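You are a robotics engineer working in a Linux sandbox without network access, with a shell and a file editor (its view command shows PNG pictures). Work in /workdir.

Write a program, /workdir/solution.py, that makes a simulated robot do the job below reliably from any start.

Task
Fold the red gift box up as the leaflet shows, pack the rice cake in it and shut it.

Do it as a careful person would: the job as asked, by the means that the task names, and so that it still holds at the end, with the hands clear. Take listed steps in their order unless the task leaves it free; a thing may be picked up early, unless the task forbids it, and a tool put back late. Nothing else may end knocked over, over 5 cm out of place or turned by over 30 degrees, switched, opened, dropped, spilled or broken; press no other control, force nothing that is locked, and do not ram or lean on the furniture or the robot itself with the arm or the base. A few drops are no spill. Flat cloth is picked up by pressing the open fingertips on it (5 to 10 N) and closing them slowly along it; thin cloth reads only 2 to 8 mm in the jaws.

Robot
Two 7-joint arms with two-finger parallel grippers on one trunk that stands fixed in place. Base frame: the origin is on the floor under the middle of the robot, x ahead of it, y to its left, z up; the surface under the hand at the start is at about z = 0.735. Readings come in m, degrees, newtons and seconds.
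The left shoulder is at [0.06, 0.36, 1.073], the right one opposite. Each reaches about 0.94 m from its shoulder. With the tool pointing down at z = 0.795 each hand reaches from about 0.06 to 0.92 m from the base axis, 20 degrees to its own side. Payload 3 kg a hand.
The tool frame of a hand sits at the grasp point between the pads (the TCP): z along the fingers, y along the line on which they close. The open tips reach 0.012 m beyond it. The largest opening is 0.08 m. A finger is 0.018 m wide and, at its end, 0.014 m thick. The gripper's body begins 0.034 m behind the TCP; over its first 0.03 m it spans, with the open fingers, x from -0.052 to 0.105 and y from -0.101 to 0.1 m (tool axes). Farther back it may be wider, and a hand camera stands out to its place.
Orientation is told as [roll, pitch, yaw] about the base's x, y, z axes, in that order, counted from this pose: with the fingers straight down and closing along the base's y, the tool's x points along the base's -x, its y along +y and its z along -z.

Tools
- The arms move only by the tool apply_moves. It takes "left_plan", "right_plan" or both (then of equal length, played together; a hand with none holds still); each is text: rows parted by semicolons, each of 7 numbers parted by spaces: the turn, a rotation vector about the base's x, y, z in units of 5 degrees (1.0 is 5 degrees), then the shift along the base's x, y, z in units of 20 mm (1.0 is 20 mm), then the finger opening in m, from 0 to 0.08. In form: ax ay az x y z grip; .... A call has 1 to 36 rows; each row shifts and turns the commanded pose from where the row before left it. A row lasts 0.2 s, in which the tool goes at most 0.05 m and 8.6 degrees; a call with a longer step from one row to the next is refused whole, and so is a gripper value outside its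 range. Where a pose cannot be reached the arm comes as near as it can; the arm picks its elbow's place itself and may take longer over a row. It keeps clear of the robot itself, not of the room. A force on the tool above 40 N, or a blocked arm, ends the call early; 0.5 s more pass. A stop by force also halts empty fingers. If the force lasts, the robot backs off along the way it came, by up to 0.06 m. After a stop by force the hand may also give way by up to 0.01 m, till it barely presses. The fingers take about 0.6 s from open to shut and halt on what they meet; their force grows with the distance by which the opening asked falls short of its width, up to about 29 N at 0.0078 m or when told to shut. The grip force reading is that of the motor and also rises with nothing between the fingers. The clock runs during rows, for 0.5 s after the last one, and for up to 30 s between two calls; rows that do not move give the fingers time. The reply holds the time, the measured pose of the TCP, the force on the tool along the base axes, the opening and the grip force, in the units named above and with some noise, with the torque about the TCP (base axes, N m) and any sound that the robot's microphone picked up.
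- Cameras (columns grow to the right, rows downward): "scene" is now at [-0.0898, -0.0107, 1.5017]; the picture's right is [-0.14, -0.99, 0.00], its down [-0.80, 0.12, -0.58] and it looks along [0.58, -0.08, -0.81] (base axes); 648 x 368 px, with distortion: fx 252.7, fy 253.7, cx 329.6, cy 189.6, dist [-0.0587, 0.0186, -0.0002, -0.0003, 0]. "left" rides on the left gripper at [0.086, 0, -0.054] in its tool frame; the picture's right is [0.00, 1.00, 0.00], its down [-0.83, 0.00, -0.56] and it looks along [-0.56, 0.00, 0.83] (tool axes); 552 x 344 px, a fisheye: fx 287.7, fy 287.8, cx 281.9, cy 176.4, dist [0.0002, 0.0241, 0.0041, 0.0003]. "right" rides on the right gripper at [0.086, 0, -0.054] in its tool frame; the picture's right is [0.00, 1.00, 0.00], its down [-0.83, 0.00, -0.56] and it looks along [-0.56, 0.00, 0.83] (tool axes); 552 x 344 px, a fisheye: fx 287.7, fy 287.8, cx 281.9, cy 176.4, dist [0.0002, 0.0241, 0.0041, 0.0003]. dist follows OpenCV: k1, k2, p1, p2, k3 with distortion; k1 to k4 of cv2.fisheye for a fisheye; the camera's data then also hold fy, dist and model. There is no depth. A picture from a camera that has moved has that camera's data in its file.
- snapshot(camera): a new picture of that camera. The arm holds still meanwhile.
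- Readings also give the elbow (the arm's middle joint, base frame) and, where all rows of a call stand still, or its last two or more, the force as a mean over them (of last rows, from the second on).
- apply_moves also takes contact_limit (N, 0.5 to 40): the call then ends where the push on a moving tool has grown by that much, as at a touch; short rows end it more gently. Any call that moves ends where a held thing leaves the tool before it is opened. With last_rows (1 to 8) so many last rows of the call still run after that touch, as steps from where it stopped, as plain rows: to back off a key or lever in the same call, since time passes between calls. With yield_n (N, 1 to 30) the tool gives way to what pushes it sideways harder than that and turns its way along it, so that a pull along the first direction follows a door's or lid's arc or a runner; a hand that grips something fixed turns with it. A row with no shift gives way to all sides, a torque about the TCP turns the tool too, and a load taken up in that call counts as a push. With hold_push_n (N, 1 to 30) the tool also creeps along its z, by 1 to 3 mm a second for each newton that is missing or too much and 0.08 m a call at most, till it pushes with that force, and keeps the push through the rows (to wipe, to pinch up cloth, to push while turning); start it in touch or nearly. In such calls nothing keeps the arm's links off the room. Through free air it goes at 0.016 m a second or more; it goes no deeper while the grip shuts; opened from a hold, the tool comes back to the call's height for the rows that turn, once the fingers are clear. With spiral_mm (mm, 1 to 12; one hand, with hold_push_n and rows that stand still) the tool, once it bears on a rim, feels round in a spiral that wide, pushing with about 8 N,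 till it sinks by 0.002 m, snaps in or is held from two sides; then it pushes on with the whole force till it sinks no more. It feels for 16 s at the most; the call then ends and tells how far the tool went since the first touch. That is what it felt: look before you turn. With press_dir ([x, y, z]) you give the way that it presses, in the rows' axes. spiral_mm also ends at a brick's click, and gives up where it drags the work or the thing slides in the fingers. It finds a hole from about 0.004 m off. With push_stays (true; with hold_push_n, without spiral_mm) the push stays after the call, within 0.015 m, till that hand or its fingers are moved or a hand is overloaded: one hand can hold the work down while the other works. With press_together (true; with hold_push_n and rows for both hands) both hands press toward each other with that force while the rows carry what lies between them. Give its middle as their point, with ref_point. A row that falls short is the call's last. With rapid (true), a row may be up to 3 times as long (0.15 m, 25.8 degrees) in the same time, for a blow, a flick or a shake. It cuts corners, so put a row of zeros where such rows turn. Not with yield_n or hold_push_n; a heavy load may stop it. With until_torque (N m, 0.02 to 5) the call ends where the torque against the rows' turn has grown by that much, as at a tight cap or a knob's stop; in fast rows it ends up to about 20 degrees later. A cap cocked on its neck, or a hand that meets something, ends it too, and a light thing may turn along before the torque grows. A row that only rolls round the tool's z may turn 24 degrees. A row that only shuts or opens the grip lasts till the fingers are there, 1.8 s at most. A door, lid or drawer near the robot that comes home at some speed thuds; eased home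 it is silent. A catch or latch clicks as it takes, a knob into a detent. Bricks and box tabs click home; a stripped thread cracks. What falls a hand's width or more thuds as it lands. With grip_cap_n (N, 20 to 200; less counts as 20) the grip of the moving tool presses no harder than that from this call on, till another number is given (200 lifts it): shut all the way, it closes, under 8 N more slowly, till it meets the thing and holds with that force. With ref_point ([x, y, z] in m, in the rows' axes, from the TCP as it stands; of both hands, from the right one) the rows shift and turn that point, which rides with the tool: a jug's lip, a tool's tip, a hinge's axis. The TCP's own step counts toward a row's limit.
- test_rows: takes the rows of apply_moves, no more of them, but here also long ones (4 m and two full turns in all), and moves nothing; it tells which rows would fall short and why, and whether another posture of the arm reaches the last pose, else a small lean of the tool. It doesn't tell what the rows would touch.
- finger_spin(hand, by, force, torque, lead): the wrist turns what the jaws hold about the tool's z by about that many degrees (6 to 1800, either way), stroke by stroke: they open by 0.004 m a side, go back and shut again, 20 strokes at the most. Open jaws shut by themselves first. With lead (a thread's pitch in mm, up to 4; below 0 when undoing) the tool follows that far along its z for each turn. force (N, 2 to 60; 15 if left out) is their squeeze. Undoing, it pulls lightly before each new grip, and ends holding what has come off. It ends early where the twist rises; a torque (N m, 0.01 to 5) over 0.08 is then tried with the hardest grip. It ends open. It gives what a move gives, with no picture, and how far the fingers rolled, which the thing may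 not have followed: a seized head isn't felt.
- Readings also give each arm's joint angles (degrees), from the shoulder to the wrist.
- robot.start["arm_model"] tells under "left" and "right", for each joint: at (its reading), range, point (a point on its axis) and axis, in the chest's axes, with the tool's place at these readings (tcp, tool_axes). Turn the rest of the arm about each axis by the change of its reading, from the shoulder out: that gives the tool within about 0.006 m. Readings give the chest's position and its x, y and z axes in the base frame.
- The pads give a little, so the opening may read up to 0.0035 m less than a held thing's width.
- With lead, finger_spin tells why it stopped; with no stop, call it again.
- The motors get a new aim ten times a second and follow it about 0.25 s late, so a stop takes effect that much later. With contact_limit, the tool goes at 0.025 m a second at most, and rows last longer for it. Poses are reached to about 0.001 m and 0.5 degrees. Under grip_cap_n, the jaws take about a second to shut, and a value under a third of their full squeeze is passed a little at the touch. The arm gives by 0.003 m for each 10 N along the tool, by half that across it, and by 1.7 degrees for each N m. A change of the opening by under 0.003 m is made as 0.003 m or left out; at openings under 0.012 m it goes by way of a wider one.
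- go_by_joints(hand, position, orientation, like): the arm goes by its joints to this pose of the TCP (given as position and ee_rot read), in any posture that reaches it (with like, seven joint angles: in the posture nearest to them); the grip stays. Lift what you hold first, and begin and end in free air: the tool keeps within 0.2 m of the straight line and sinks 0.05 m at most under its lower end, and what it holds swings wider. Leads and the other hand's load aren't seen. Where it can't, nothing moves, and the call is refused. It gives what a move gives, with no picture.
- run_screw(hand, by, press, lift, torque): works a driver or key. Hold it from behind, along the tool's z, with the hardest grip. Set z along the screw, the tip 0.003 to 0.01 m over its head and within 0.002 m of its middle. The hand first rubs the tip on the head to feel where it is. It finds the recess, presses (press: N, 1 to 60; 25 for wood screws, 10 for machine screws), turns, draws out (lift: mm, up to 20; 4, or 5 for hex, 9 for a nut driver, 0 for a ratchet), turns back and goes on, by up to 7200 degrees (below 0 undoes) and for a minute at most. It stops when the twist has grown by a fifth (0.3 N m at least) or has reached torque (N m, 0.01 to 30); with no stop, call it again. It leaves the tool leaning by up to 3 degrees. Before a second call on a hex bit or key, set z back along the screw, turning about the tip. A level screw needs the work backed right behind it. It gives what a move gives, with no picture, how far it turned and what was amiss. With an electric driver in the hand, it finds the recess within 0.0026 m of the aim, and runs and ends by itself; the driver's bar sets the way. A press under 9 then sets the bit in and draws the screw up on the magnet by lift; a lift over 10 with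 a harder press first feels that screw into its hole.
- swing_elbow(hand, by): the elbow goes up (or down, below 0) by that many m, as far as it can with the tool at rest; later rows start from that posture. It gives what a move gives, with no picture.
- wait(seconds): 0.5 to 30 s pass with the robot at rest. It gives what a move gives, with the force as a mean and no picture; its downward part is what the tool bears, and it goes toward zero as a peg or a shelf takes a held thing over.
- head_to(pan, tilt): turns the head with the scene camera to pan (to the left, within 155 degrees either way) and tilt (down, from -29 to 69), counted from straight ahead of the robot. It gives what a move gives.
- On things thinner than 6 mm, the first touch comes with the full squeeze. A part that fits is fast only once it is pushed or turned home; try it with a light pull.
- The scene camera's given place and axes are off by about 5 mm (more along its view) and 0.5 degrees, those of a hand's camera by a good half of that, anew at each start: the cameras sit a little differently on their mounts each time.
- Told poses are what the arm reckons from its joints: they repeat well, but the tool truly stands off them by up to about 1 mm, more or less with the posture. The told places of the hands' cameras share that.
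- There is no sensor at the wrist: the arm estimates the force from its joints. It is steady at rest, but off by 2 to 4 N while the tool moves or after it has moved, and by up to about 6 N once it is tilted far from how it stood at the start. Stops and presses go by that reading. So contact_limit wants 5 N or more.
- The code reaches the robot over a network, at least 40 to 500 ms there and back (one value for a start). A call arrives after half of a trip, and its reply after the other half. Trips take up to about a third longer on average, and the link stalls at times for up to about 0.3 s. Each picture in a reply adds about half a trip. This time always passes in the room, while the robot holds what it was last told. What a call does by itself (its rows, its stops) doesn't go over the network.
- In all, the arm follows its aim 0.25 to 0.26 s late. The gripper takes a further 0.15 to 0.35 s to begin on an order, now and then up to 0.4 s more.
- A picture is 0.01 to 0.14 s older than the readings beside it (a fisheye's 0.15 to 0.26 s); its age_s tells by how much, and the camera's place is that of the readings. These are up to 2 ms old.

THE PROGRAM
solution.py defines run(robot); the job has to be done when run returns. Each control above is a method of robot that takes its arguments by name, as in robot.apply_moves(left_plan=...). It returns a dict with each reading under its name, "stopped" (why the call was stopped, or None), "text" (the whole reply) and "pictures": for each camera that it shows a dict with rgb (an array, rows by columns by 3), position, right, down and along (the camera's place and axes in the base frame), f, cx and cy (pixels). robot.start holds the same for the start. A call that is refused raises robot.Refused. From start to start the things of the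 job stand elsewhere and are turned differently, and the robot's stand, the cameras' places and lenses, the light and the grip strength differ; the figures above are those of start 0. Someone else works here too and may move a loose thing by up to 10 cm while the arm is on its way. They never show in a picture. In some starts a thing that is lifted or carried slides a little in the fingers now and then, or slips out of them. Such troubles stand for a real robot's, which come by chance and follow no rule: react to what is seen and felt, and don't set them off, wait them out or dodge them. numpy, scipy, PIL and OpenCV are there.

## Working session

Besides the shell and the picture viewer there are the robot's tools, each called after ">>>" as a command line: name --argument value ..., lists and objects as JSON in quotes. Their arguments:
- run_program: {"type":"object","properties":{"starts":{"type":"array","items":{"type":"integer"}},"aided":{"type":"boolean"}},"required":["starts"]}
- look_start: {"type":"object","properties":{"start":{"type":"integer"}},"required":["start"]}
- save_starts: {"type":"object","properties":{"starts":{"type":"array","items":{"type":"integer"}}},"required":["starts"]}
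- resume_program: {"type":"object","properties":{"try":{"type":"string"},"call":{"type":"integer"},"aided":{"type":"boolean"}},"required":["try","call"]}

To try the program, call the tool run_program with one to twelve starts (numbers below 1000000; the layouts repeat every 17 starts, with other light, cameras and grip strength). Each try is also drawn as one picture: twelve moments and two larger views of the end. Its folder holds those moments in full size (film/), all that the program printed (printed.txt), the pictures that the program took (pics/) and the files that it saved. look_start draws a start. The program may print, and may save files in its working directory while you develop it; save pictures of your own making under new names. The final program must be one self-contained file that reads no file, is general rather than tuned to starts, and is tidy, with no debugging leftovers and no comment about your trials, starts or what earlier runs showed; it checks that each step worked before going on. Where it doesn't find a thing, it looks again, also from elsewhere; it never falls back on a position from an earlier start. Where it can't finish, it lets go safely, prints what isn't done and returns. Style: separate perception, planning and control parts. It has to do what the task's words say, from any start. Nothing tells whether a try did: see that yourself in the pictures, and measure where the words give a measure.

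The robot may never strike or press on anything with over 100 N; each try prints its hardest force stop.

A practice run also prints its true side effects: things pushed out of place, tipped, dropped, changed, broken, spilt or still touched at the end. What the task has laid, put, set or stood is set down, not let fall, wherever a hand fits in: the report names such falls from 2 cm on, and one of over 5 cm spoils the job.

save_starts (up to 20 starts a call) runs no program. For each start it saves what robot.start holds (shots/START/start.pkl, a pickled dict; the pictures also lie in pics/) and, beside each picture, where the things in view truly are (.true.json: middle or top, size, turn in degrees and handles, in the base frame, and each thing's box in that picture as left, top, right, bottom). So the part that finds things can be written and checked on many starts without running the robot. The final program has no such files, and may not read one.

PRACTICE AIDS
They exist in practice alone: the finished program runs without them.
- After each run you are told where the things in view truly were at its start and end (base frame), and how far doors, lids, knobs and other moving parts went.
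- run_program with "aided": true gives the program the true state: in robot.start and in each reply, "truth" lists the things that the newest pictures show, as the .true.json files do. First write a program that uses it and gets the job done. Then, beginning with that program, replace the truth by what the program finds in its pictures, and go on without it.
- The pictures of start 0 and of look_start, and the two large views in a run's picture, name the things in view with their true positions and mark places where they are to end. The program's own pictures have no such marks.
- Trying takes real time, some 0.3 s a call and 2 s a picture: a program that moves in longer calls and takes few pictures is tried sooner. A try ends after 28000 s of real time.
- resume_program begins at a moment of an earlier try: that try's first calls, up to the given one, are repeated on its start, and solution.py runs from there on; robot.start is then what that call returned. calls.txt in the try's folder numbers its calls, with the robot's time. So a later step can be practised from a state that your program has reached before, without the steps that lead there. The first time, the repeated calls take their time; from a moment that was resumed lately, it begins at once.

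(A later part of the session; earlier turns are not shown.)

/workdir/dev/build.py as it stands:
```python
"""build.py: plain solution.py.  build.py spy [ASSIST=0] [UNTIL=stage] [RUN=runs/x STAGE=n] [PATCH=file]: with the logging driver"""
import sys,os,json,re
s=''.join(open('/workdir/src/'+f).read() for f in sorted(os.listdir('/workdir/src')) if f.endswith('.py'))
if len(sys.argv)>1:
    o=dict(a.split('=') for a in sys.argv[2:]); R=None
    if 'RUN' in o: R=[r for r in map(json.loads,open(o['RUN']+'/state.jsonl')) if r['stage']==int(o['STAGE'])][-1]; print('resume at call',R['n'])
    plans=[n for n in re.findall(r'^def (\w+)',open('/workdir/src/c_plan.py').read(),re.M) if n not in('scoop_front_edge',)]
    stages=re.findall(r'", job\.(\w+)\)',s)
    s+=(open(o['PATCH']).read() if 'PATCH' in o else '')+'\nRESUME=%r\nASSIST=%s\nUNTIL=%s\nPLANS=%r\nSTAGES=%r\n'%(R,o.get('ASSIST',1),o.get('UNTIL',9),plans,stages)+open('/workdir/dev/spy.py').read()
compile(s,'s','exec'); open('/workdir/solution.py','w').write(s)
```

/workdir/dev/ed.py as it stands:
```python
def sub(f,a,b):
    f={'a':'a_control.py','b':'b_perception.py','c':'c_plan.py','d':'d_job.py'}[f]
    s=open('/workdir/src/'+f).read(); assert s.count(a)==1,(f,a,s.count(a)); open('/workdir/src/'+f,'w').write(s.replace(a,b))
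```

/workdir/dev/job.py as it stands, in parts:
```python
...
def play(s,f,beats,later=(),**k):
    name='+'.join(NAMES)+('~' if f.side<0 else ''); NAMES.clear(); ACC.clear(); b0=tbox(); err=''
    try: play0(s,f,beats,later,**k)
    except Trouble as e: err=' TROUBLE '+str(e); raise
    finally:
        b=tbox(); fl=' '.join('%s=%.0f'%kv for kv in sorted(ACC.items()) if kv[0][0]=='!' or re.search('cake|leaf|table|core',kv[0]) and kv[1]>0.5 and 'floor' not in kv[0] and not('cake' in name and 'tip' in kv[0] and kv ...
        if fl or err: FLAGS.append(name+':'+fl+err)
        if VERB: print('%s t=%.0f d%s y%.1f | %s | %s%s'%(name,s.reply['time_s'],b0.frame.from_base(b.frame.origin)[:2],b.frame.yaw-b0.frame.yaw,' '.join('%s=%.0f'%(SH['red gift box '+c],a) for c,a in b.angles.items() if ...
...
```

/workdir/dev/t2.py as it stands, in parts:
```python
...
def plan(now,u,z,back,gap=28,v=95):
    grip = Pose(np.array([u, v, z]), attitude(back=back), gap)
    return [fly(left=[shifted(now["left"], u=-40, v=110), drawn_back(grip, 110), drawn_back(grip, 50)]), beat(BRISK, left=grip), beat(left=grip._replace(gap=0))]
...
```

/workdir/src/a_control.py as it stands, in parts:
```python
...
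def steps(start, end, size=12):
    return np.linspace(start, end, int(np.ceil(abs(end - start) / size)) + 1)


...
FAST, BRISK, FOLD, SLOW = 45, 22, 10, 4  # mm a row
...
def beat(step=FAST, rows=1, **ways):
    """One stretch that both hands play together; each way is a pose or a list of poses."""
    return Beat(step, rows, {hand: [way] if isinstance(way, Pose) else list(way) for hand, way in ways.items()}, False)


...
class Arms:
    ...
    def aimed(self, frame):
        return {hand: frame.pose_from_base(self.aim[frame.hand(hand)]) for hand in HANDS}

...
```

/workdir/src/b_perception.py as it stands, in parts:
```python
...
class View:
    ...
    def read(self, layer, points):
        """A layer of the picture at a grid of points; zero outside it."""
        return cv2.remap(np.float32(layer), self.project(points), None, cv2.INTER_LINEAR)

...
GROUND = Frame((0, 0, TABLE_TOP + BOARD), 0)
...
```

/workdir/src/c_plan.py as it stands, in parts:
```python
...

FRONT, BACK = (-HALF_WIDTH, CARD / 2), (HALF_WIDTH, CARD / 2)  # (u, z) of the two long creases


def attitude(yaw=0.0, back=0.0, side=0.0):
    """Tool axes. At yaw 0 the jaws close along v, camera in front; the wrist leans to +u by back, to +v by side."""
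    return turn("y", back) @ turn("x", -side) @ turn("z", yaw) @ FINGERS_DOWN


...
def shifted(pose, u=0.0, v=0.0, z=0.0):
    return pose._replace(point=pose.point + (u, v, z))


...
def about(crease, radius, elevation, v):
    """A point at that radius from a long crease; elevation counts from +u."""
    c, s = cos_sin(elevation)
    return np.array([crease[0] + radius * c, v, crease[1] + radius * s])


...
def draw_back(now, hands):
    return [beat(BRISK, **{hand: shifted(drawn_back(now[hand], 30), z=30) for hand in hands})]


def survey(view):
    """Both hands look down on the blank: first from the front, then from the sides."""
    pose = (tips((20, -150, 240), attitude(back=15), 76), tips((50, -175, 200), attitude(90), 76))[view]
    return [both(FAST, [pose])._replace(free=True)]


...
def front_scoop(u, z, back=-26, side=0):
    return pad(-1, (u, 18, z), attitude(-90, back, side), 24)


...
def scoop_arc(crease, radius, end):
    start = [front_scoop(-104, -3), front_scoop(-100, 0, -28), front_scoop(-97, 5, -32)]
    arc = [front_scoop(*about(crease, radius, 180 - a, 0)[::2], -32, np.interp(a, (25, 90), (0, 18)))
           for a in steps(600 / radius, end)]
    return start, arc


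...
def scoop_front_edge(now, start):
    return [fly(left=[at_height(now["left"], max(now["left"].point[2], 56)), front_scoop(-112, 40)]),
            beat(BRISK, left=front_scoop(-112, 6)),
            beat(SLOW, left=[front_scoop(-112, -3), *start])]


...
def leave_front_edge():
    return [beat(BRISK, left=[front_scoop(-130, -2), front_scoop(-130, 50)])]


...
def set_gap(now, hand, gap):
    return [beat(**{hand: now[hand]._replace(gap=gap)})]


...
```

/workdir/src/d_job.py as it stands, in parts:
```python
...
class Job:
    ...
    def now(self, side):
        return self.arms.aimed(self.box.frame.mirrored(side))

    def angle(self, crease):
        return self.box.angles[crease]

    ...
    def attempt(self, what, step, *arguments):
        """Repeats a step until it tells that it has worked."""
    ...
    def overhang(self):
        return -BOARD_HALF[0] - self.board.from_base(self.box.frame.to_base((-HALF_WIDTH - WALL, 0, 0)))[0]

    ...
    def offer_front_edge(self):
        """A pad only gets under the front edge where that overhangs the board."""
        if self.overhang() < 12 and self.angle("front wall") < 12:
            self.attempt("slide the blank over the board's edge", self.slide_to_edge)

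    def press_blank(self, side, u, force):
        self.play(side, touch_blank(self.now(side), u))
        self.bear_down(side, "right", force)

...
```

```bash
cd /workdir; sed -n 1,513p src/d_job.py
```

```text
# ---------------------------------------------------------------------------------------------
# The job, step by step
# ---------------------------------------------------------------------------------------------

PLAIN, MIRRORED = 1, -1  # mirrored, a plan for the right hand and side is played by the left hand on the left side
SIDE = {PLAIN: "right", MIRRORED: "left"}
TRIES = 3
ARM_STIFFNESS = 4.5  # N for each mm


class GiveUp(Exception):
    """A step did not work however often it was tried."""


class Job:
    def __init__(self, robot):
        self.arms = Arms(robot)
        self.eyes = Eyes(self.arms)
        self.box = self.board = self.cake = None
        self.seen = FLAT
        self.moved_last = ()

    # Means that all steps share

    def now(self, side):
        return self.arms.aimed(self.box.frame.mirrored(side))

    def angle(self, crease):
        return self.box.angles[crease]

    def wall_and_lid(self):
        return self.angle("back wall"), self.angle("back wall") + self.angle("lid")

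    def expect(self, angles, shift=0):
        self.box = Box(self.box.frame.moved(shift), {**self.box.angles, **angles})

    def play(self, side, beats, later=(), **options):
        """After a stop, a hand that holds the box goes back to where it began."""
        frame, before = self.box.frame.mirrored(side), self.now(side)
        hands = {hand for each in beats for hand in each.ways}
        pinching = {hand for hand in hands if self.arms.pinches(frame.hand(hand))}
        self.moved_last = [frame.hand(hand) for hand in hands]
        try:
            self.arms.play(frame, beats, later, **options)
        except Trouble:
            pinching = {hand for hand in pinching if self.arms.pinches(frame.hand(hand))}
            holders = {hand: before[hand] for hand in HANDS if hand not in hands or hand in pinching}
            if holders:
                self.arms.play(frame, [beat(FOLD, **holders)])
            raise

    def within_reach(self, side, plans):
        """The first of the plans that stretches neither arm, else the one that stretches them least."""
        frame = self.box.frame.mirrored(side)

        def stretch(plan):
            return max(self.arms.arm[frame.hand(hand)].stretch(frame.pose_to_base(pose)) for each in plan
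                       for hand, way in each.ways.items() for pose in way)
        return min(plans, key=lambda plan: max(stretch(plan), 1))

    def bear_down(self, side, hand, force):
        """A hand that touches the card sinks or rises until it presses with about that force."""
        missing = force - self.arms.force(self.box.frame.mirrored(side).hand(hand))[2]
        if abs(missing) > 3:
            self.play(side, bear_down(self.now(side), hand, np.clip(missing / ARM_STIFFNESS, -3, 3.5)))

    def back_off(self):
        free = [hand for hand in self.moved_last if not self.arms.pinches(hand)]
        if free:
            with contextlib.suppress(Trouble):
                self.arms.play(GROUND, draw_back(self.arms.aimed(GROUND), free))

    def look(self, changed=()):
        """Measures the box anew; if it is not to be made out, again from farther off."""
        for _ in range(TRIES):
            held = any(map(self.arms.pinches, HANDS))
            box = locate_box(self.box, self.eyes.views(), changed, self.seen, 1.2 if held else 3)
            if box:
                self.box, self.seen = box, box.angles
                return
            self.back_off()
        raise GiveUp("the box is not to be seen")

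    def attempt(self, what, step, *arguments):
        """Repeats a step until it tells that it has worked."""
        for _ in range(TRIES):
            try:
                if step(*arguments):
                    return
                print(f"Trying to {what}: it has not worked yet.")
            except Trouble as trouble:
                print(f"Trying to {what}: {trouble}.")
                self.back_off()
                if self.board:
                    self.look([crease for crease in ("front wall", "back wall", "lid") if self.angle(crease) < 80])
        raise GiveUp(f"could not {what}")

    def folded(self, crease, expected, least):
        """Looks whether a crease has been folded far enough."""
        self.expect({crease: expected})
        self.look([crease])
        return (self.angle(crease) - least) * (expected - least) >= 0

    def hold(self, side, hand, plan):
        """Unless the hand pinches card already, it takes hold by the plan."""
        def take():
            self.play(side, plan(self.now(side)))
            if not self.arms.pinches(holder):
                raise Trouble("the jaws are empty")
            return True
        holder = self.box.frame.mirrored(side).hand(hand)
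        if not self.arms.pinches(holder):
            self.attempt("take hold of the box", take)

    def hold_front_wall(self, side=PLAIN):
        self.hold(side, "left", lambda now: take_front_wall(now, self.angle("front wall")))

    def hold_right_wall(self):
        self.hold(PLAIN, "right", lambda _: clamp_side())

    def hold_left_wall(self):
        self.hold(PLAIN, "left", take_side_wall)

    def hold_lid(self, low):
        self.hold(MIRRORED, "left", lambda now: take_lid(now, *self.wall_and_lid(), low))

    def regrip_lid(self, changed, low):
        """Lets the box settle on the board before it is measured."""
        self.play(MIRRORED, set_gap(self.now(MIRRORED), "left", 30))
        self.look(changed)
        self.play(MIRRORED, retake_lid(*self.wall_and_lid(), low))

    # Finding things and making room

    def survey(self):
        blank = find_blank(self.eyes.views())
        if not blank:
            pan, tilt = self.arms.reply["head pan, tilt"]
            self.arms.call("head_to", pan=-20 * np.sign(pan), tilt=tilt)
            self.arms.play(GROUND.moved(420, -120), survey(0))
            return False
        self.box, views = blank, []
        for view in (0, 1):
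            self.play(PLAIN, survey(view))
            views += self.eyes.views()
        blank = self.eyes.calibrate(find_blank(views) or blank, views)
        if blank:
            self.box, self.board = blank, find_board(views, blank.frame)
            self.cake = find_cake(views, self.board, self.board.origin, 560)
        return bool(blank)

    def search_cake(self):
        """The left hand looks down where the cake was last seen, then round about."""
        middle = self.cake.centre if self.cake else self.board.to_base((-60, BOARD_HALF[1], 20))
        for u, v in ((0, 0), (-120, 60), (-60, -150), (-140, -330)):
            frame = cake_frame(self.cake or Cake(middle, 90, 0))
            frame = Frame(middle + (u, v, 0), frame.yaw if u == v == 0 else 0)
            self.arms.play(frame, over_cake(self.arms.aimed(frame), 190))
            cake = find_cake(self.eyes.views(), self.board, frame.origin, 260)
            if cake:
                self.cake = cake
                return
        raise GiveUp("the rice cake is not to be seen")

    def make_room(self):
        self.arms.spread_elbows()
        self.attempt("find the flat box", self.survey)
        if not self.cake:
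            self.search_cake()
        if not choose_workplace(self.board, self.cake):
            self.attempt("move the rice cake aside", self.move_cake_aside)

    def move_cake_aside(self):
        place = choose_cake_place(self.board, self.workplace())
        self.attempt("pick the rice cake up", self.pick_cake)
        self.set_cake_down(place)
        self.search_cake()
        self.play(PLAIN, survey(1))
        return np.linalg.norm(self.cake.centre - place.centre) < 40

    def workplace(self):
        return choose_workplace(self.board, self.cake) or choose_workplace(self.board) or self.board.moved(-160)

    # Leaflet step 2: front and back wall

    def fold_long_walls(self):
        side = MIRRORED if self.box.frame.yaw > 20 else PLAIN
        self.attempt("ease the back crease", self.ease_back_crease, side)
        self.attempt("fold the front wall", self.fold_front_wall, side)
        self.attempt("fold the back wall", self.fold_back_wall, side)
        self.attempt("bring the box to the workplace", self.carry_box, side)
        if side == MIRRORED:
            self.play(side, let_go_front(self.now(side)))
            self.look()

    def overhang(self):
        return -BOARD_HALF[0] - self.board.from_base(self.box.frame.to_base((-HALF_WIDTH - WALL, 0, 0)))[0]

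    def slide_to_edge(self):
        distance = 22 - self.overhang()
        choices = (WING_EDGE, WING_EDGE), (WING_EDGE, FLAP_EDGE), (FLAP_EDGE, WING_EDGE)
        self.play(PLAIN, self.within_reach(PLAIN, [slide_forward(distance, *edges) for edges in choices]))
        self.expect({}, -distance)
        self.look()
        return self.overhang() > 12

    def offer_front_edge(self):
        """A pad only gets under the front edge where that overhangs the board."""
        if self.overhang() < 12 and self.angle("front wall") < 12:
            self.attempt("slide the blank over the board's edge", self.slide_to_edge)

    def press_blank(self, side, u, force):
        self.play(side, touch_blank(self.now(side), u))
        self.bear_down(side, "right", force)

    def ease_back_crease(self, side):
        self.offer_front_edge()
        self.press_blank(side, 70, 22)
        self.play(side, ease_back_crease(self.now(side)))
        self.press_blank(side, 12, 27)
        self.play(side, leave_front_edge())
        self.expect({"front wall": 0}, 3)
        return self.folded("back wall", 11, 6)

    def fold_front_wall(self, side):
        self.offer_front_edge()
        if self.now(side)["right"].point[2] > 25:
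            self.press_blank(side, 12, 27)
        self.play(side, fold_front_wall(self.now(side)))
        self.expect({"back wall": 11}, 2)
        return self.folded("front wall", 64, 48)

    def fold_back_wall(self, side):
        self.play(side, hold_side_flap())
        self.bear_down(side, "left", 18)
        wall = max(self.angle("back wall"), 11)
        plans = [fold_back_wall(self.now(side), wall, v, gap) for v, gap in ((10, 76), (-32, 40))]
        self.play(side, self.within_reach(side, plans))
        self.expect({}, -6)
        return self.folded("back wall", 61, 46)

    def carry_box(self, side):
        self.hold_front_wall(side)
        frame, target = self.box.frame.mirrored(side), self.workplace()
        self.play(side, carry(self.now(side), *frame.from_base(target.origin)[:2], side * (target.yaw - frame.yaw)))
        self.box = self.box._replace(frame=target)
        self.look()
        return np.linalg.norm(self.box.frame.origin - target.origin) < 15 and abs(self.box.frame.yaw - target.yaw) < 6

    # Leaflet steps 3 and 4: ears and outer walls

    def fold_ears_and_flaps(self):
        for end in ("back", "front"):
            self.attempt(f"fold the right {end} ear", self.fold_ear, PLAIN, end)
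        self.attempt("raise the right side", self.raise_side, PLAIN)
        self.expect({"back wall": self.angle("back wall") + 3})
        self.hold_lid(low=False)
        self.play(PLAIN, let_go_front(self.now(PLAIN)))
        self.look()
        for end in ("front", "back"):
            self.attempt(f"fold the left {end} ear", self.fold_ear, MIRRORED, end)
        self.regrip_lid(["back wall"], low=False)
        self.attempt("raise the left side", self.raise_side, MIRRORED)

    def hold_for_side(self, side):
        if side == PLAIN:
            self.hold_front_wall()
        else:
            self.hold_lid(low=False)

    def fold_ear(self, side, end):
        self.hold_for_side(side)
        self.play(side, fold_ear(1 if end == "back" else -1, self.angle(f"{end} wall") + 1))
        self.expect({"back wall": min(self.angle("back wall"), 53)})
        return self.folded(f"{SIDE[side]} {end} ear", 70, 48)

    def raise_side(self, side):
        self.hold_for_side(side)
        self.play(side, raise_side(self.now(side), *{PLAIN: (224, 4), MIRRORED: (98, 6.5)}[side]))
        return self.folded(f"{SIDE[side]} outer wall", 45, 32)

    # Leaflet step 5: inner walls

    def fold_double_walls(self):
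        self.attempt("set the front and back wall upright", self.bar_left_side)
        self.attempt("fold the right double wall", self.fold_double_wall, PLAIN)
        self.hold_lid(low=True)
        self.lift_bar()
        self.attempt("fold the left double wall", self.fold_double_wall, MIRRORED)

    def bar_left_side(self):
        """The left palm holds the left flap over the ears, and so both long walls, while the right side is folded."""
        self.hold_lid(low=False)
        if self.angle("left wall top") > 70:
            self.lift_bar()
        self.attempt("right the back wall", self.right_back_wall)
        self.play(MIRRORED, bar_side(self.now(MIRRORED)))
        self.play(MIRRORED, let_go_lid(self.now(MIRRORED)))
        self.play(PLAIN, park(self.now(PLAIN)))
        self.expect({"front wall": 84, "back wall": 85, "lid": 0, "right outer wall": 18,
                     "left outer wall": 90, "left wall top": 90, "left front ear": 90, "left back ear": 90}, 15)
        self.look(["back wall", "front wall", "right outer wall"])
        return min(self.angle("front wall"), self.angle("back wall")) > 72

    def right_back_wall(self):
        self.hold_lid(low=False)
        self.play(MIRRORED, swing_lid(self.now(MIRRORED), 85 - self.angle("back wall")))
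        self.expect({"lid": 4}, -5)
        return self.folded("back wall", 80, 66)

    def lift_bar(self):
        self.play(MIRRORED, lift_bar(self.now(MIRRORED)))
        self.expect({"left outer wall": 47, "left wall top": 54, "left front ear": 83})
        self.regrip_lid(["left outer wall"], low=True)

    def fold_double_wall(self, side):
        outer, top, inner = (f"{SIDE[side]} {part}" for part in ("outer wall", "wall top", "inner wall"))
        if side == MIRRORED:
            self.hold_lid(low=True)
        self.arms.heard = ""
        with contextlib.suppress(Trouble):
            self.play(side, roll_side(side == PLAIN or self.angle(outer) < 34))
            self.latch(side)
        latched = "click" in self.arms.heard
        if latched:
            self.expect({outer: 90, top: 82, inner: 98, f"{SIDE[side]} front ear": 90, f"{SIDE[side]} back ear": 90,
                         "front wall": 88, "back wall": 88})
            if side == MIRRORED:
                self.play(side, let_go_lid(self.now(side)))
        self.play(side, leave_side(self.now(side)))
        self.look([] if latched else [outer, top, inner])
        return latched

    def latch(self, side):
        """The tab lies over its slot when the double wall is squeezed just flat; a harder squeeze keeps it up."""
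        hand, asked = SIDE[side], 7.0
        self.play(side, seat_side())
        for _ in range(7):
            self.play(side, squeeze_side(asked, 21))
            gap, grip = self.arms.gap(hand), self.arms.grip(hand)
            if gap < DOUBLE_WALL - 1.5:
                return
            for stroke in (press_side(asked, 10.5), squeeze_side(asked, 13)):
                if "click" not in self.arms.heard:
                    self.play(side, stroke)
            if "click" in self.arms.heard:
                self.play(side, squeeze_side(0, 20))
                return
            stiffness = np.clip(grip / max(gap - asked, 0.5), 2, 8)
            asked = max(DOUBLE_WALL - (10 if gap < DOUBLE_WALL + 0.5 else max(12, grip + 3)) / stiffness, 0)

    # The rice cake

    def open_lid(self):
        self.attempt("fold the left lid wing", self.fold_wing, MIRRORED)
        self.attempt("bend the lid back", self.push_lid_back)
        self.play(PLAIN, leave_side(self.now(PLAIN)))
        self.look()

    def push_lid_back(self):
        self.hold_right_wall()
        self.play(MIRRORED, push_lid_back(self.now(MIRRORED), self.angle("back wall")))
        return self.folded("lid", -53, -38)

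    def holds_cake(self):
        return self.arms.aim["left"].gap == CAKE_GAP and self.arms.grip("left") > 2.5

    def cake_stays(self):
        """Looks whether the cake still lies where the hand is going."""
        before, self.cake = self.cake, follow_cake(self.eyes.views(), self.board, self.cake)
        if not self.cake:
            self.cake = before
            raise Trouble("the rice cake is out of sight")
        return np.linalg.norm(self.cake.centre - before.centre) < 12

    def pick_cake(self):
        self.moved_last = ["left"]
        self.search_cake()
        for _ in range(TRIES):
            frame = cake_frame(self.cake)
            self.arms.play(frame, over_cake(self.arms.aimed(frame), 70))
            if self.cake_stays():
                break
        frame = cake_frame(self.cake)
        self.arms.play(frame, over_cake(self.arms.aimed(frame), 50)[:1])
        self.arms.play(frame, astride_cake(), contact_limit=6)
        if not self.cake_stays():
            raise Trouble("the rice cake has moved")
        self.arms.play(frame, lift_cake())
        if not self.holds_cake():
            self.set_cake_down(self.cake)
        return self.holds_cake()

    def set_cake_down(self, place):
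        frame = cake_frame(place)
        self.arms.play(frame, set_cake_down(self.arms.aimed(frame)))
        self.cake = place

    def pack_cake(self):
        self.attempt("pack the rice cake", self.lay_cake)
        self.play(MIRRORED, park(self.now(MIRRORED)))

    def lay_cake(self):
        if not self.holds_cake():
            self.attempt("pick the rice cake up", self.pick_cake)
        self.play(PLAIN, bring_cake(self.now(PLAIN)), lay_cake(0))
        if self.holds_cake():
            cake = find_held_cake(self.eyes.views(), self.arms.aim["left"])
            self.play(PLAIN, lay_cake(np.clip(-self.box.frame.from_base(cake.centre)[1], -30, 30)))
        self.look()
        return cake_is_inside(self.box, self.eyes.views())

    # Leaflet steps 6 and 7: wings, tuck flap and lid

    def fold_lid_flaps(self):
        self.attempt("right the lid", self.right_lid)
        self.attempt("fold the tuck flap", self.fold_tuck)
        self.hold_left_wall()
        self.play(MIRRORED, let_go_lid(self.now(MIRRORED)))
        self.look(["lid"])
        self.attempt("fold the right lid wing", self.fold_wing, PLAIN)
        self.play(PLAIN, park(self.now(PLAIN)))
        self.play(MIRRORED, leave_side(self.now(MIRRORED)))
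        self.look(["lid"])

    def right_lid(self):
        self.hold_lid(low=True)
        self.play(MIRRORED, set_lid(self.now(MIRRORED), *self.wall_and_lid(), [(88, 103), (88, 85)]))
        return self.folded("lid", -2, -15)

    def fold_tuck(self):
        self.hold_lid(low=True)
        self.play(PLAIN, fold_tuck(*self.wall_and_lid()))
        return self.folded("tuck flap", 66, 48)

    def fold_wing(self, side):
        if side == PLAIN:
            self.hold_left_wall()
        else:
            self.hold_right_wall()
        wall, lid = self.wall_and_lid()
        self.play(side, fold_wing(self.now(side), wall, lid + 3))
        self.expect({"lid": self.angle("lid") - 7 * (side == PLAIN)})
        return self.folded(f"{SIDE[side]} lid wing", 74, 52)

    def shut_lid(self):
        self.attempt("shut the lid", self.close_lid)

    def close_lid(self):
        if self.angle("lid") < 24:
            self.attempt("guide the wings into the box", self.guide_wings)
        if self.angle("lid") < 62:
            self.tuck_flap_in()
        if self.lid_stays_down():
            self.play(MIRRORED, press_lid_home())
            if self.lid_stays_down() and self.angle("lid") > 82:
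                return True
        self.expect({"lid": 46, "tuck flap": 48})
        return False

    def guide_wings(self):
        wall, lid = self.wall_and_lid()
        self.play(PLAIN, take_wings(wall, lid) + wings_in(wall, lid, 147) + crease_lid(wall))
        self.expect({"left lid wing": 87, "right lid wing": 87, "tuck flap": 63}, -4)
        return self.folded("lid", 35, 24)

    def tuck_flap_in(self):
        self.play(MIRRORED, hold_wall_top())
        if self.angle("lid") < 40:
            self.expect({"lid": 41}, 3)
        self.look()
        wall, lid = self.wall_and_lid()
        fold = min(self.angle("tuck flap"), 64)
        self.play(MIRRORED, take_ridge(wall, lid, fold) + lower_lid(wall) + tuck_in(wall) + press_lid())

    def lid_stays_down(self):
        """With both hands clear, the lid springs up again unless its flap is in the box."""
        for side in (PLAIN, MIRRORED):
            self.play(side, park(self.now(side)))
        self.expect({"lid": 90, "tuck flap": 88})
        self.look(["lid"])
        return lid_is_down(self.box, self.eyes.views())

    def let_go(self):
        if self.holds_cake():
            self.set_cake_down(self.cake)
        now = self.arms.aimed(GROUND)
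        self.arms.play(GROUND, [beat(**{hand: now[hand]._replace(gap=max(now[hand].gap, 24)) for hand in HANDS})])
        for _ in range(2):
            self.arms.play(GROUND, draw_back(self.arms.aimed(GROUND), HANDS))


def run(robot):
    job = Job(robot)
    stages = [("finding the things", job.make_room),
              ("front and back wall", job.fold_long_walls),
              ("ears and outer walls", job.fold_ears_and_flaps),
              ("inner walls", job.fold_double_walls),
              ("opening the lid", job.open_lid),
              ("packing the rice cake", job.pack_cake),
              ("lid wings and tuck flap", job.fold_lid_flaps),
              ("shutting the lid", job.shut_lid)]
    for index, (_, stage) in enumerate(stages):
        try:
            stage()
        except (GiveUp, Trouble) as reason:
            print(f"Stopped: {reason}. Not done: {', '.join(name for name, _ in stages[index:])}.")
            with contextlib.suppress(Trouble):
                job.let_go()
            return
    print("The box is folded, packed and shut.")
```

```bash
cd /workdir; sed -n 275,290p src/c_plan.py; sed -n 1,370p src/a_control.py
```

```text
    grip = lid_grip(wall, lid, 46, low)
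    return [fly(left=[at_height(now["left"], 190), drawn_back(grip, 70)]),
            beat(BRISK, left=grip),
            beat(left=grip._replace(gap=0))]


def set_gap(now, hand, gap):
    return [beat(**{hand: now[hand]._replace(gap=gap)})]


def retake_lid(wall, lid, low):
    return [beat(FOLD, left=lid_grip(wall, lid, 30, low)), beat(left=lid_grip(wall, lid, 0, low))]


def swing_lid(now, angle):
    return [beat(FOLD, left=[swung(now["left"], about(BACK, 0, 0, 0), "y", -a) for a in steps(0, angle)[1:]])]
"""Fold the gift box as its leaflet shows, pack the rice cake and shut the lid.

Lengths are in mm and angles in degrees unless they go to the robot. Work is planned in the box
frame: origin on the board under the middle of the box floor, u toward the lid, v to the left, z up.
"""
import contextlib
import re
from collections import namedtuple

import cv2
import numpy as np
from scipy import ndimage
from scipy.spatial.transform import Rotation

HANDS = ("left", "right")
FINGERS_DOWN = np.diag([-1.0, 1.0, -1.0])
TIP = 12.2  # how far the fingertips reach beyond the TCP

Pose = namedtuple("Pose", "point axes gap")


class Trouble(Exception):
    """A step did not go as planned."""


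def turn(axis, angle):
    return Rotation.from_euler(axis, angle, degrees=True).as_matrix()


def cos_sin(angle):
    return np.cos(np.radians(angle)), np.sin(np.radians(angle))


def steps(start, end, size=12):
    return np.linspace(start, end, int(np.ceil(abs(end - start) / size)) + 1)


def angle_between(axes, other):
    return np.degrees(np.arccos(np.clip((np.trace(axes @ other.T) - 1) / 2, -1, 1)))


class Frame:
    """A level frame on the board. Mirrored, it swaps left and right, hands included."""

    def __init__(self, origin, yaw, side=1):
        self.origin, self.yaw, self.side = np.array(origin, float), yaw, side
        self.flip = np.diag([1.0, side, 1.0])
        self.axes = turn("z", yaw) @ self.flip

    def mirrored(self, side=-1):
        return Frame(self.origin, self.yaw, self.side * side)

    def moved(self, u=0.0, v=0.0, z=0.0, yaw=0.0):
        return Frame(self.to_base((u, v, z)), self.yaw + self.side * yaw, self.side)

    def to_base(self, points):
        return np.asarray(points, float) @ self.axes.T + self.origin

    def from_base(self, points):
        return (np.asarray(points, float) - self.origin) @ self.axes

    def hand(self, name):
        return name if self.side > 0 else HANDS[name == "left"]

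    def pose_to_base(self, pose):
        return Pose(self.to_base(pose.point), self.axes @ pose.axes @ self.flip, pose.gap)

    def pose_from_base(self, pose):
        return Pose(self.from_base(pose.point), self.axes.T @ pose.axes @ self.flip, pose.gap)


# ---------------------------------------------------------------------------------------------
# Control
# ---------------------------------------------------------------------------------------------

FAST, BRISK, FOLD, SLOW = 45, 22, 10, 4  # mm a row
ROW_TURN, CALL_ROWS = 8.3, 36

Beat = namedtuple("Beat", "step rows ways free")


def beat(step=FAST, rows=1, **ways):
    """One stretch that both hands play together; each way is a pose or a list of poses."""
    return Beat(step, rows, {hand: [way] if isinstance(way, Pose) else list(way) for hand, way in ways.items()}, False)


def fly(**ways):
    """A first beat through free air, on which an arm may take up another posture."""
    return beat(**ways)._replace(free=True)


def tilt_and_twist(axes):
    rotation = Rotation.from_matrix(axes @ FINGERS_DOWN)
    _, _, z, w = rotation.as_quat()
    twist = (2 * np.arctan2(z, w) + np.pi) % (2 * np.pi) - np.pi
    return np.append((rotation * Rotation.from_euler("z", -twist)).as_rotvec()[:2], twist)


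def blend(start, end, share):
    """A pose between two others; the hand never twists the far way round, where the wrist's range ends."""
    x, y, twist = (1 - share) * tilt_and_twist(start.axes) + share * tilt_and_twist(end.axes)
    axes = (Rotation.from_rotvec([x, y, 0]) * Rotation.from_euler("z", twist)).as_matrix() @ FINGERS_DOWN
    return Pose(start.point + share * (end.point - start.point), axes, end.gap)


def refined(way):
    return [way[0]] + [blend(a, b, share) for a, b in zip(way, way[1:])
                       for share in np.linspace(0, 1, 2 + int(angle_between(a.axes, b.axes) / 20))[1:]]


def rows_along(way, step):
    """How many rows it takes to reach each pose of a way from its first."""
    legs = [max(np.linalg.norm(b.point - a.point) / step, angle_between(a.axes, b.axes) / ROW_TURN, 1e-6)
            for a, b in zip(way, way[1:])]
    return np.concatenate([[0], np.cumsum(legs)])


def sample(way, marks, count):
    poses = []
    for mark in np.linspace(0, marks[-1], count + 1)[1:]:
        leg = min(np.searchsorted(marks, mark - 1e-9), len(way) - 1)
        poses.append(blend(way[leg - 1], way[leg], (mark - marks[leg - 1]) / (marks[leg] - marks[leg - 1])))
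    return poses


def row_text(start, end):
    swing = Rotation.from_matrix(end.axes @ start.axes.T).as_rotvec(degrees=True)
    numbers = [*swing / 5, *(end.point - start.point) / 20, end.gap / 1000]
    return " ".join(f"{number:.5f}" for number in numbers)


class Arm:
    """Kinematics of one arm, for many postures at once."""

    def __init__(self, start, hand):
        model, chest = start["arm_model"][hand], np.array(start["chest position"])
        to_base = np.array(start["chest axes"]).T
        self.home, self.limits = np.radians(model["at"]), np.radians(model["range"]).T
        self.points = (np.array(model["point"]) @ to_base.T + chest) * 1000
        self.axes = np.array(model["axis"]) @ to_base.T
        self.axes /= np.linalg.norm(self.axes, axis=1, keepdims=True)
        self.tcp = (to_base @ model["tcp"] + chest) * 1000
        self.tool = to_base @ np.array(model["tool_axes"]).T
        self.outward = 1 if hand == "left" else -1

    def forward(self, joints):
        """The joints' points and axes, the TCP and the tool's axes."""
        swing, shift = np.eye(3) + np.zeros((len(joints), 3, 3)), np.zeros((len(joints), 3))
        points, axes = [], []
        for point, axis, angle in zip(self.points, self.axes, (joints - self.home).T):
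            points.append(swing @ point + shift)
            axes.append(swing @ axis)
            swing = swing @ Rotation.from_rotvec(angle[:, None] * axis).as_matrix()
            shift = points[-1] - swing @ point
        return np.stack(points, 1), np.stack(axes, 1), swing @ self.tcp + shift, swing @ self.tool

    def reach(self, pose, joints, rounds, plane=None):
        """Least-motion steps toward the pose, as the controller takes them; a plane's normal also places the elbow."""
        for _ in range(rounds):
            points, axes, tcp, tool = self.forward(joints)
            error = np.hstack([(pose.point - tcp) / 300,
                               Rotation.from_matrix(pose.axes @ tool.transpose(0, 2, 1)).as_rotvec()])
            rates = np.dstack([np.cross(axes, tcp[:, None] - points) / 300, axes])
            if plane is not None:
                lift = np.einsum("njk,nk->nj", np.cross(axes, points[:, 3:4] - points), plane) * (np.arange(7) < 3)
                error = np.column_stack([error, np.einsum("nk,nk->n", points[:, 0] - points[:, 3], plane) / 300])
                rates = np.dstack([rates, lift / 300])
            gram = rates.transpose(0, 2, 1) @ rates + 1e-4 * np.eye(error.shape[1])
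            step = (rates @ np.linalg.solve(gram, error[..., None]))[..., 0]
            joints = joints + step / np.maximum(1, np.abs(step).max(1, keepdims=True) / 0.3)
        return joints, np.linalg.norm(error, axis=1)

    def swivel_axes(self, wrist):
        """The outward and upward directions across the line from the shoulder to the wrist."""
        along = wrist - self.points[0]
        level = np.cross([0, 0, 1], along)
        up = np.cross(along, level)
        level, up = (axis / np.linalg.norm(axis, axis=-1, keepdims=True) for axis in (level, up))
        return self.outward * level, up

    def swivel(self, joints):
        """How far the elbow is swung outward from upright."""
        points = self.forward(joints)[0]
        out, up = (((points[:, 3] - points[:, 0]) * axis).sum(1) for axis in self.swivel_axes(points[:, 4]))
        return np.degrees(np.arctan2(out, up))

    def swung(self, pose, joints, swivel):
        """The postures with the tool still at the pose and the elbow swung to the given angles, which must be near."""
        out, up = self.swivel_axes(self.forward(joints)[0][:, 4])
        c, s = cos_sin(np.reshape(swivel, (-1, 1)))
        return self.reach(pose, joints, 4, c * out - s * up)[0]

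    def swings(self, pose, joints):
        """For each posture, itself and those that the elbow swings to without meeting a limit or flipping the wrist."""
        found = [joints]
        for step in (-10, 10):
            now = joints
            for _ in range(7):
                swivel = self.swivel(now) + step
                then = self.swung(pose, now, swivel)
                free = (self.room(then) > np.minimum(0.5, self.room(now))) & (np.abs(then - now).max(1) < 0.5)
                useful = np.abs(swivel - 55) < np.maximum(40, np.abs(swivel - step - 55))
                now = np.where((free & useful)[:, None], then, now)
                found.append(now)
        return np.stack(found, 1)

    def elbow_out(self, pose):
        """A posture for the pose from which the elbow can be swung without passing over the shoulder."""
        heading = -self.outward * np.degrees(np.arctan2(*(pose.point - self.points[0])[1::-1]))
        joints = self.reach(pose, np.radians([[heading - 60, 45, 80, 130, -45, 65, 0]]), 30)[0]
        for swivel in steps(self.swivel(joints)[0], 20):
            joints = self.swung(pose, joints, swivel)
        joints[:, 6] = (joints[:, 6] - self.limits[0, 6]) % (2 * np.pi) + self.limits[0, 6]
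        return joints

    def stretch(self, pose):
        """How far the wrist is from the shoulder, as a share of what the arm reaches with ease."""
        return np.linalg.norm(pose.point - 220 * pose.axes[:, 2] - self.points[0]) / 770

    def room(self, joints):
        """The least distance of a joint from its limit, or of the wrist from lying straight, in tens of degrees."""
        low, high = self.limits
        return np.degrees(np.minimum(np.minimum(joints - low, high - joints).min(1), joints[:, 5])) / 10

    def follow(self, joints, poses):
        """Where each posture ends after the poses, and its ease on the way: from 1 on, all joints have room."""
        ease = np.full(len(joints), np.inf)
        for pose in poses:
            before, (joints, error) = joints, self.reach(pose, joints, 3)
            stride = np.degrees(np.abs(joints - before)).max(1)
            ease = np.min([ease, self.room(joints), 3 - error / 0.004, 3.2 - stride / 10, self.swivel(joints) / 12], 0)
        return joints, ease


class Arms:
    """Plays planned beats on the robot and keeps track of where both hands were sent."""

    def __init__(self, robot):
        self.robot, self.reply = robot, robot.start
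        self.arm = {hand: Arm(robot.start, hand) for hand in HANDS}
        self.aim = {hand: self.measured(hand) for hand in HANDS}
        self.heard = ""

    def call(self, control, **arguments):
        try:
            self.reply = {**self.reply, **getattr(self.robot, control)(**arguments)}
        except self.robot.Refused as refusal:
            raise Trouble(str(refusal)) from refusal
        self.heard += self.reply["text"].partition("heard:")[2]
        return self.reply

    def measured(self, hand):
        axes = Rotation.from_euler("xyz", self.reply[hand + "_ee_rot"], degrees=True).as_matrix() @ FINGERS_DOWN
        return Pose(np.array(self.reply[hand + "_position"]) * 1000, axes, float(np.clip(self.gap(hand), 0, 80)))

    def gap(self, hand):
        return self.reply[hand + "_finger_gap"] * 1000

    def grip(self, hand):
        return self.reply[hand + "_grip_force"]

    def pinches(self, hand):
        """Whether the jaws, told to shut, have card between them."""
        return self.aim[hand].gap == 0 and 1.5 < self.gap(hand) < 13

    def force(self, hand):
        return np.array(self.reply[hand + "_force"])

    def joints(self, hand):
        return np.radians([self.reply[hand + "_joint angles"]])

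    def aimed(self, frame):
        return {hand: frame.pose_from_base(self.aim[frame.hand(hand)]) for hand in HANDS}

    def settle(self, hand):
        """Takes the pose of an unloaded hand as its aim, since the controller's aim drifts at stops and releases."""
        if np.linalg.norm(self.force(hand)) < 7:
            self.aim[hand] = self.measured(hand)._replace(gap=self.aim[hand].gap)

    def tracks(self, frame, beats):
        """The pose of each hand after every row, beginning with the one it starts from."""
        tracks = {hand: [self.aim[hand]] for hand in HANDS}
        for step, least, ways, _ in beats:
            ways = {frame.hand(hand): refined([tracks[frame.hand(hand)][-1], *map(frame.pose_to_base, way)])
                    for hand, way in ways.items()}
            marks = {hand: rows_along(way, step) for hand, way in ways.items()}
            count = max([least] + [int(np.ceil(mark[-1] - 0.01)) for mark in marks.values()])
            for hand, track in tracks.items():
                track += sample(ways[hand], marks[hand], count) if hand in ways else [track[-1]] * count
        return tracks

    def play(self, frame, beats, later=(), **options):
        """Later beats are not played, but the elbows are placed to suit them too."""
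        free = beats[0].free
        flight = len(self.tracks(frame, beats[:1])["left"]) if free and len(beats) + len(later) > 1 else 0
        hands = {frame.hand(hand) for each in (*beats, *later) for hand in each.ways}
        tracks = self.tracks(frame, [*beats, *later])
        whole = all([self.place_elbow(hand, tracks[hand], 1 if free else 0.3, flight) for hand in sorted(hands)])
        for hand in map(frame.hand, beats[0].ways if free else ()):
            self.settle(hand)
        self.send(self.tracks(frame, beats if whole else beats[:1]), options)
        if not whole:
            tracks = self.tracks(frame, [*beats[1:], *later])
            for hand in sorted(hands):
                self.place_elbow(hand, tracks[hand], 1, 0)
            self.send(self.tracks(frame, beats[1:]), options)

    def place_elbow(self, hand, track, enough, flight):
        """Swings the elbow, with the tool at rest, to where the arm follows the track best.

        Tells whether that will do, or another swing is due after the first poses of the track, the flight.
        """
        arm, joints = self.arm[hand], self.joints(hand)
        if track[-1] is track[0] or arm.swivel(joints)[0] < 4 or arm.follow(joints, track[1:])[1][0] >= enough:
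            return True
        postures = arm.swings(track[0], joints)[0]
        ease, whole = arm.follow(postures, track)[1], True
        if flight and ease.max() < 1:
            landed, first = arm.follow(postures, track[:flight])
            second = arm.follow(arm.swings(track[flight - 1], landed).reshape(-1, 7), track[flight - 1:])[1]
            in_two = np.minimum(first, second.reshape(len(postures), -1).max(1))
            if in_two.max() > ease.max() + 0.2:
                ease, whole = in_two, False
        rise = arm.forward(postures)[0][:, 3, 2] - arm.forward(joints)[0][0, 3, 2]
        best = np.argmax(np.minimum(ease, 1.8) + 0.2 * (np.abs(rise) < 1) - arm.swivel(postures) / 400)
        if abs(rise[best]) >= 1:
            self.call("swing_elbow", hand=hand, by=float(rise[best]) / 1000)
            self.settle(hand)
        return whole

    def send(self, tracks, options):
        """Sends the tracks as rows.

        Card that gives way in the jaws is reported as a thing lost, and a hand that presses may be stopped by a jolt:
        the rows go on after the first kind of stop, and twice after the second.
        """
        jolts = 0
        while len(tracks["left"]) > 1:
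            parts = {hand: track[:CALL_ROWS + 1] for hand, track in tracks.items()}
            moving = [hand for hand, part in parts.items() if part[-1] is not part[0]] or HANDS
            plans = {hand + "_plan": ";".join(map(row_text, parts[hand], parts[hand][1:])) for hand in moving}
            self.call("apply_moves", **plans, **options)
            stop = self.reply["stopped"] or ""
            self.aim = {hand: part[-1] for hand, part in parts.items()}
            if not stop and "out of reach" not in self.reply["text"]:
                tracks = {hand: track[CALL_ROWS:] for hand, track in tracks.items()}
                continue
            rows = min([len(parts["left"]) - 1] + [int(row) for row in re.findall(r"row (\d+)", stop)])
            for hand in HANDS if stop else moving:
                self.aim[hand] = self.measured(hand)._replace(gap=parts[hand][rows].gap)
            jolts += "held thing left" not in stop
            if not stop or jolts > 2 or "contact_limit" in options:
                raise Trouble(stop or "a hand fell short")
            tracks = self.rest_of(tracks, rows, moving)

    def rest_of(self, tracks, rows, moving):
        """The tracks from where the hands were stopped, which may be a little before the end of so many rows."""
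        def distance(row):
            return sum(np.linalg.norm(tracks[hand][row].point - self.aim[hand].point) for hand in moving).round()
        reached = min(range(rows, 0, -1), key=distance)
        return {hand: [self.aim[hand], *(blend(self.aim[hand], track[reached], share) for share in (1 / 3, 2 / 3)),
                       *track[reached:]] for hand, track in tracks.items()}

    def spread_elbows(self):
        """Brings both elbows outward, where the arms keep clear of each other; the hands end where they are."""
        for hand, pose in self.aim.items():
            angles = Rotation.from_matrix(pose.axes @ FINGERS_DOWN).as_euler("xyz", degrees=True)
            with contextlib.suppress(Trouble):
                self.call("go_by_joints", hand=hand, position=list(pose.point / 1000), orientation=list(angles),
                          like=list(np.degrees(self.arm[hand].elbow_out(pose)[0])))
```

```bash
cd /workdir; export OMP_NUM_THREADS=1 OPENBLAS_NUM_THREADS=1; cp -r src dev/src_bak4
cat > /tmp/e1.py <<'EOF'
exec(open('/workdir/dev/ed.py').read())
sub('c', 'max(now["left"].point[2], 56)), front_scoop(-112, 40)]),', 'max(now["left"].point[2], 56)), front_scoop(-112, 40, -12, 8)]),')
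sub('c', '''    arc = [front_scoop(*about(crease, radius, 180 - a, 0)[::2], -32, np.interp(a, (25, 90), (0, 18)))
           for a in steps(600 / radius, end)]''', '''    arc = [front_scoop(*about(crease, radius, 180 - a, 0)[::2], -32, np.interp(a, (12, 25, 55, 90), (0, 8, 10, 18)))
           for a in steps(600 / radius, end)]''')
sub('c', 'front_scoop(-130, -2), front_scoop(-130, 50)]', 'front_scoop(-130, -2), front_scoop(-126, 50, -12, 8)]')
sub('c', 'attitude(-90, back, side), 24)', 'attitude(-90, back, side), SCOOP_GAP)')
sub('c', '''# (u, z) of the two long creases
''', '''# (u, z) of the two long creases
SCOOP_GAP = 24
''')
sub('c', '''def survey(view):''', '''def step_aside(now, hands):
    return [beat(BRISK, **{hand: shifted(now[hand], 20, 40 if hand == "left" else -40, 40) for hand in hands})]


def survey(view):''')
sub('d', '''        if free:
            with contextlib.suppress(Trouble):
                self.arms.play(GROUND, draw_back(self.arms.aimed(GROUND), free))
''', '''        for plan in (draw_back, step_aside) if free else ():
            with contextlib.suppress(Trouble):
                return self.arms.play(GROUND, plan(self.arms.aimed(GROUND), free))
''')
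sub('d', '''    def offer_front_edge(self):
        """A pad only gets under the front edge where that overhangs the board."""
        if self.overhang() < 12 and self.angle("front wall") < 12:
            self.attempt("slide the blank over the board's edge", self.slide_to_edge)
''', '''    def offer_front_edge(self, side):
        """A pad only gets under the front edge where that overhangs the board, which may be close to the trunk."""
        if self.overhang() < 12 and self.angle("front wall") < 12:
            self.attempt("slide the blank over the board's edge", self.slide_to_edge)
        if self.now(side)["left"].gap > SCOOP_GAP:
            self.play(side, set_gap(self.now(side), "left", SCOOP_GAP))
''')
sub('d', '''        self.offer_front_edge()
        self.press_blank(side, 70, 22)''', '''        self.offer_front_edge(side)
        self.press_blank(side, 70, 22)''')
sub('d', '''        self.offer_front_edge()
        if self.now''', '''        self.offer_front_edge(side)
        if self.now''')
EOF
python3 /tmp/e1.py; python3 dev/wrap.py; python3 dev/build.py; (NOISE=1 python3 dev/job.py 3 15 2>&1 | tail -30) & (NOISE=1 python3 dev/job.py 7 0 2>&1 | tail -30); wait
```

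```text
The box is folded, packed and shut.
== 3 t=327 [ 448. -191.] F=87 B=88 Lid=92 T=87 ['fold_ear:!Lblack/Rbody=11']
The box is folded, packed and shut.
== 15 t=324 [ 446. -218.] F=87 B=88 Lid=92 T=87 []
The box is folded, packed and shut.
== 7 t=350 [550. -37.] F=87 B=88 Lid=92 T=87 []
The box is folded, packed and shut.
== 0 t=352 [ 465. -164.] F=87 B=88 Lid=92 T=87 []
```

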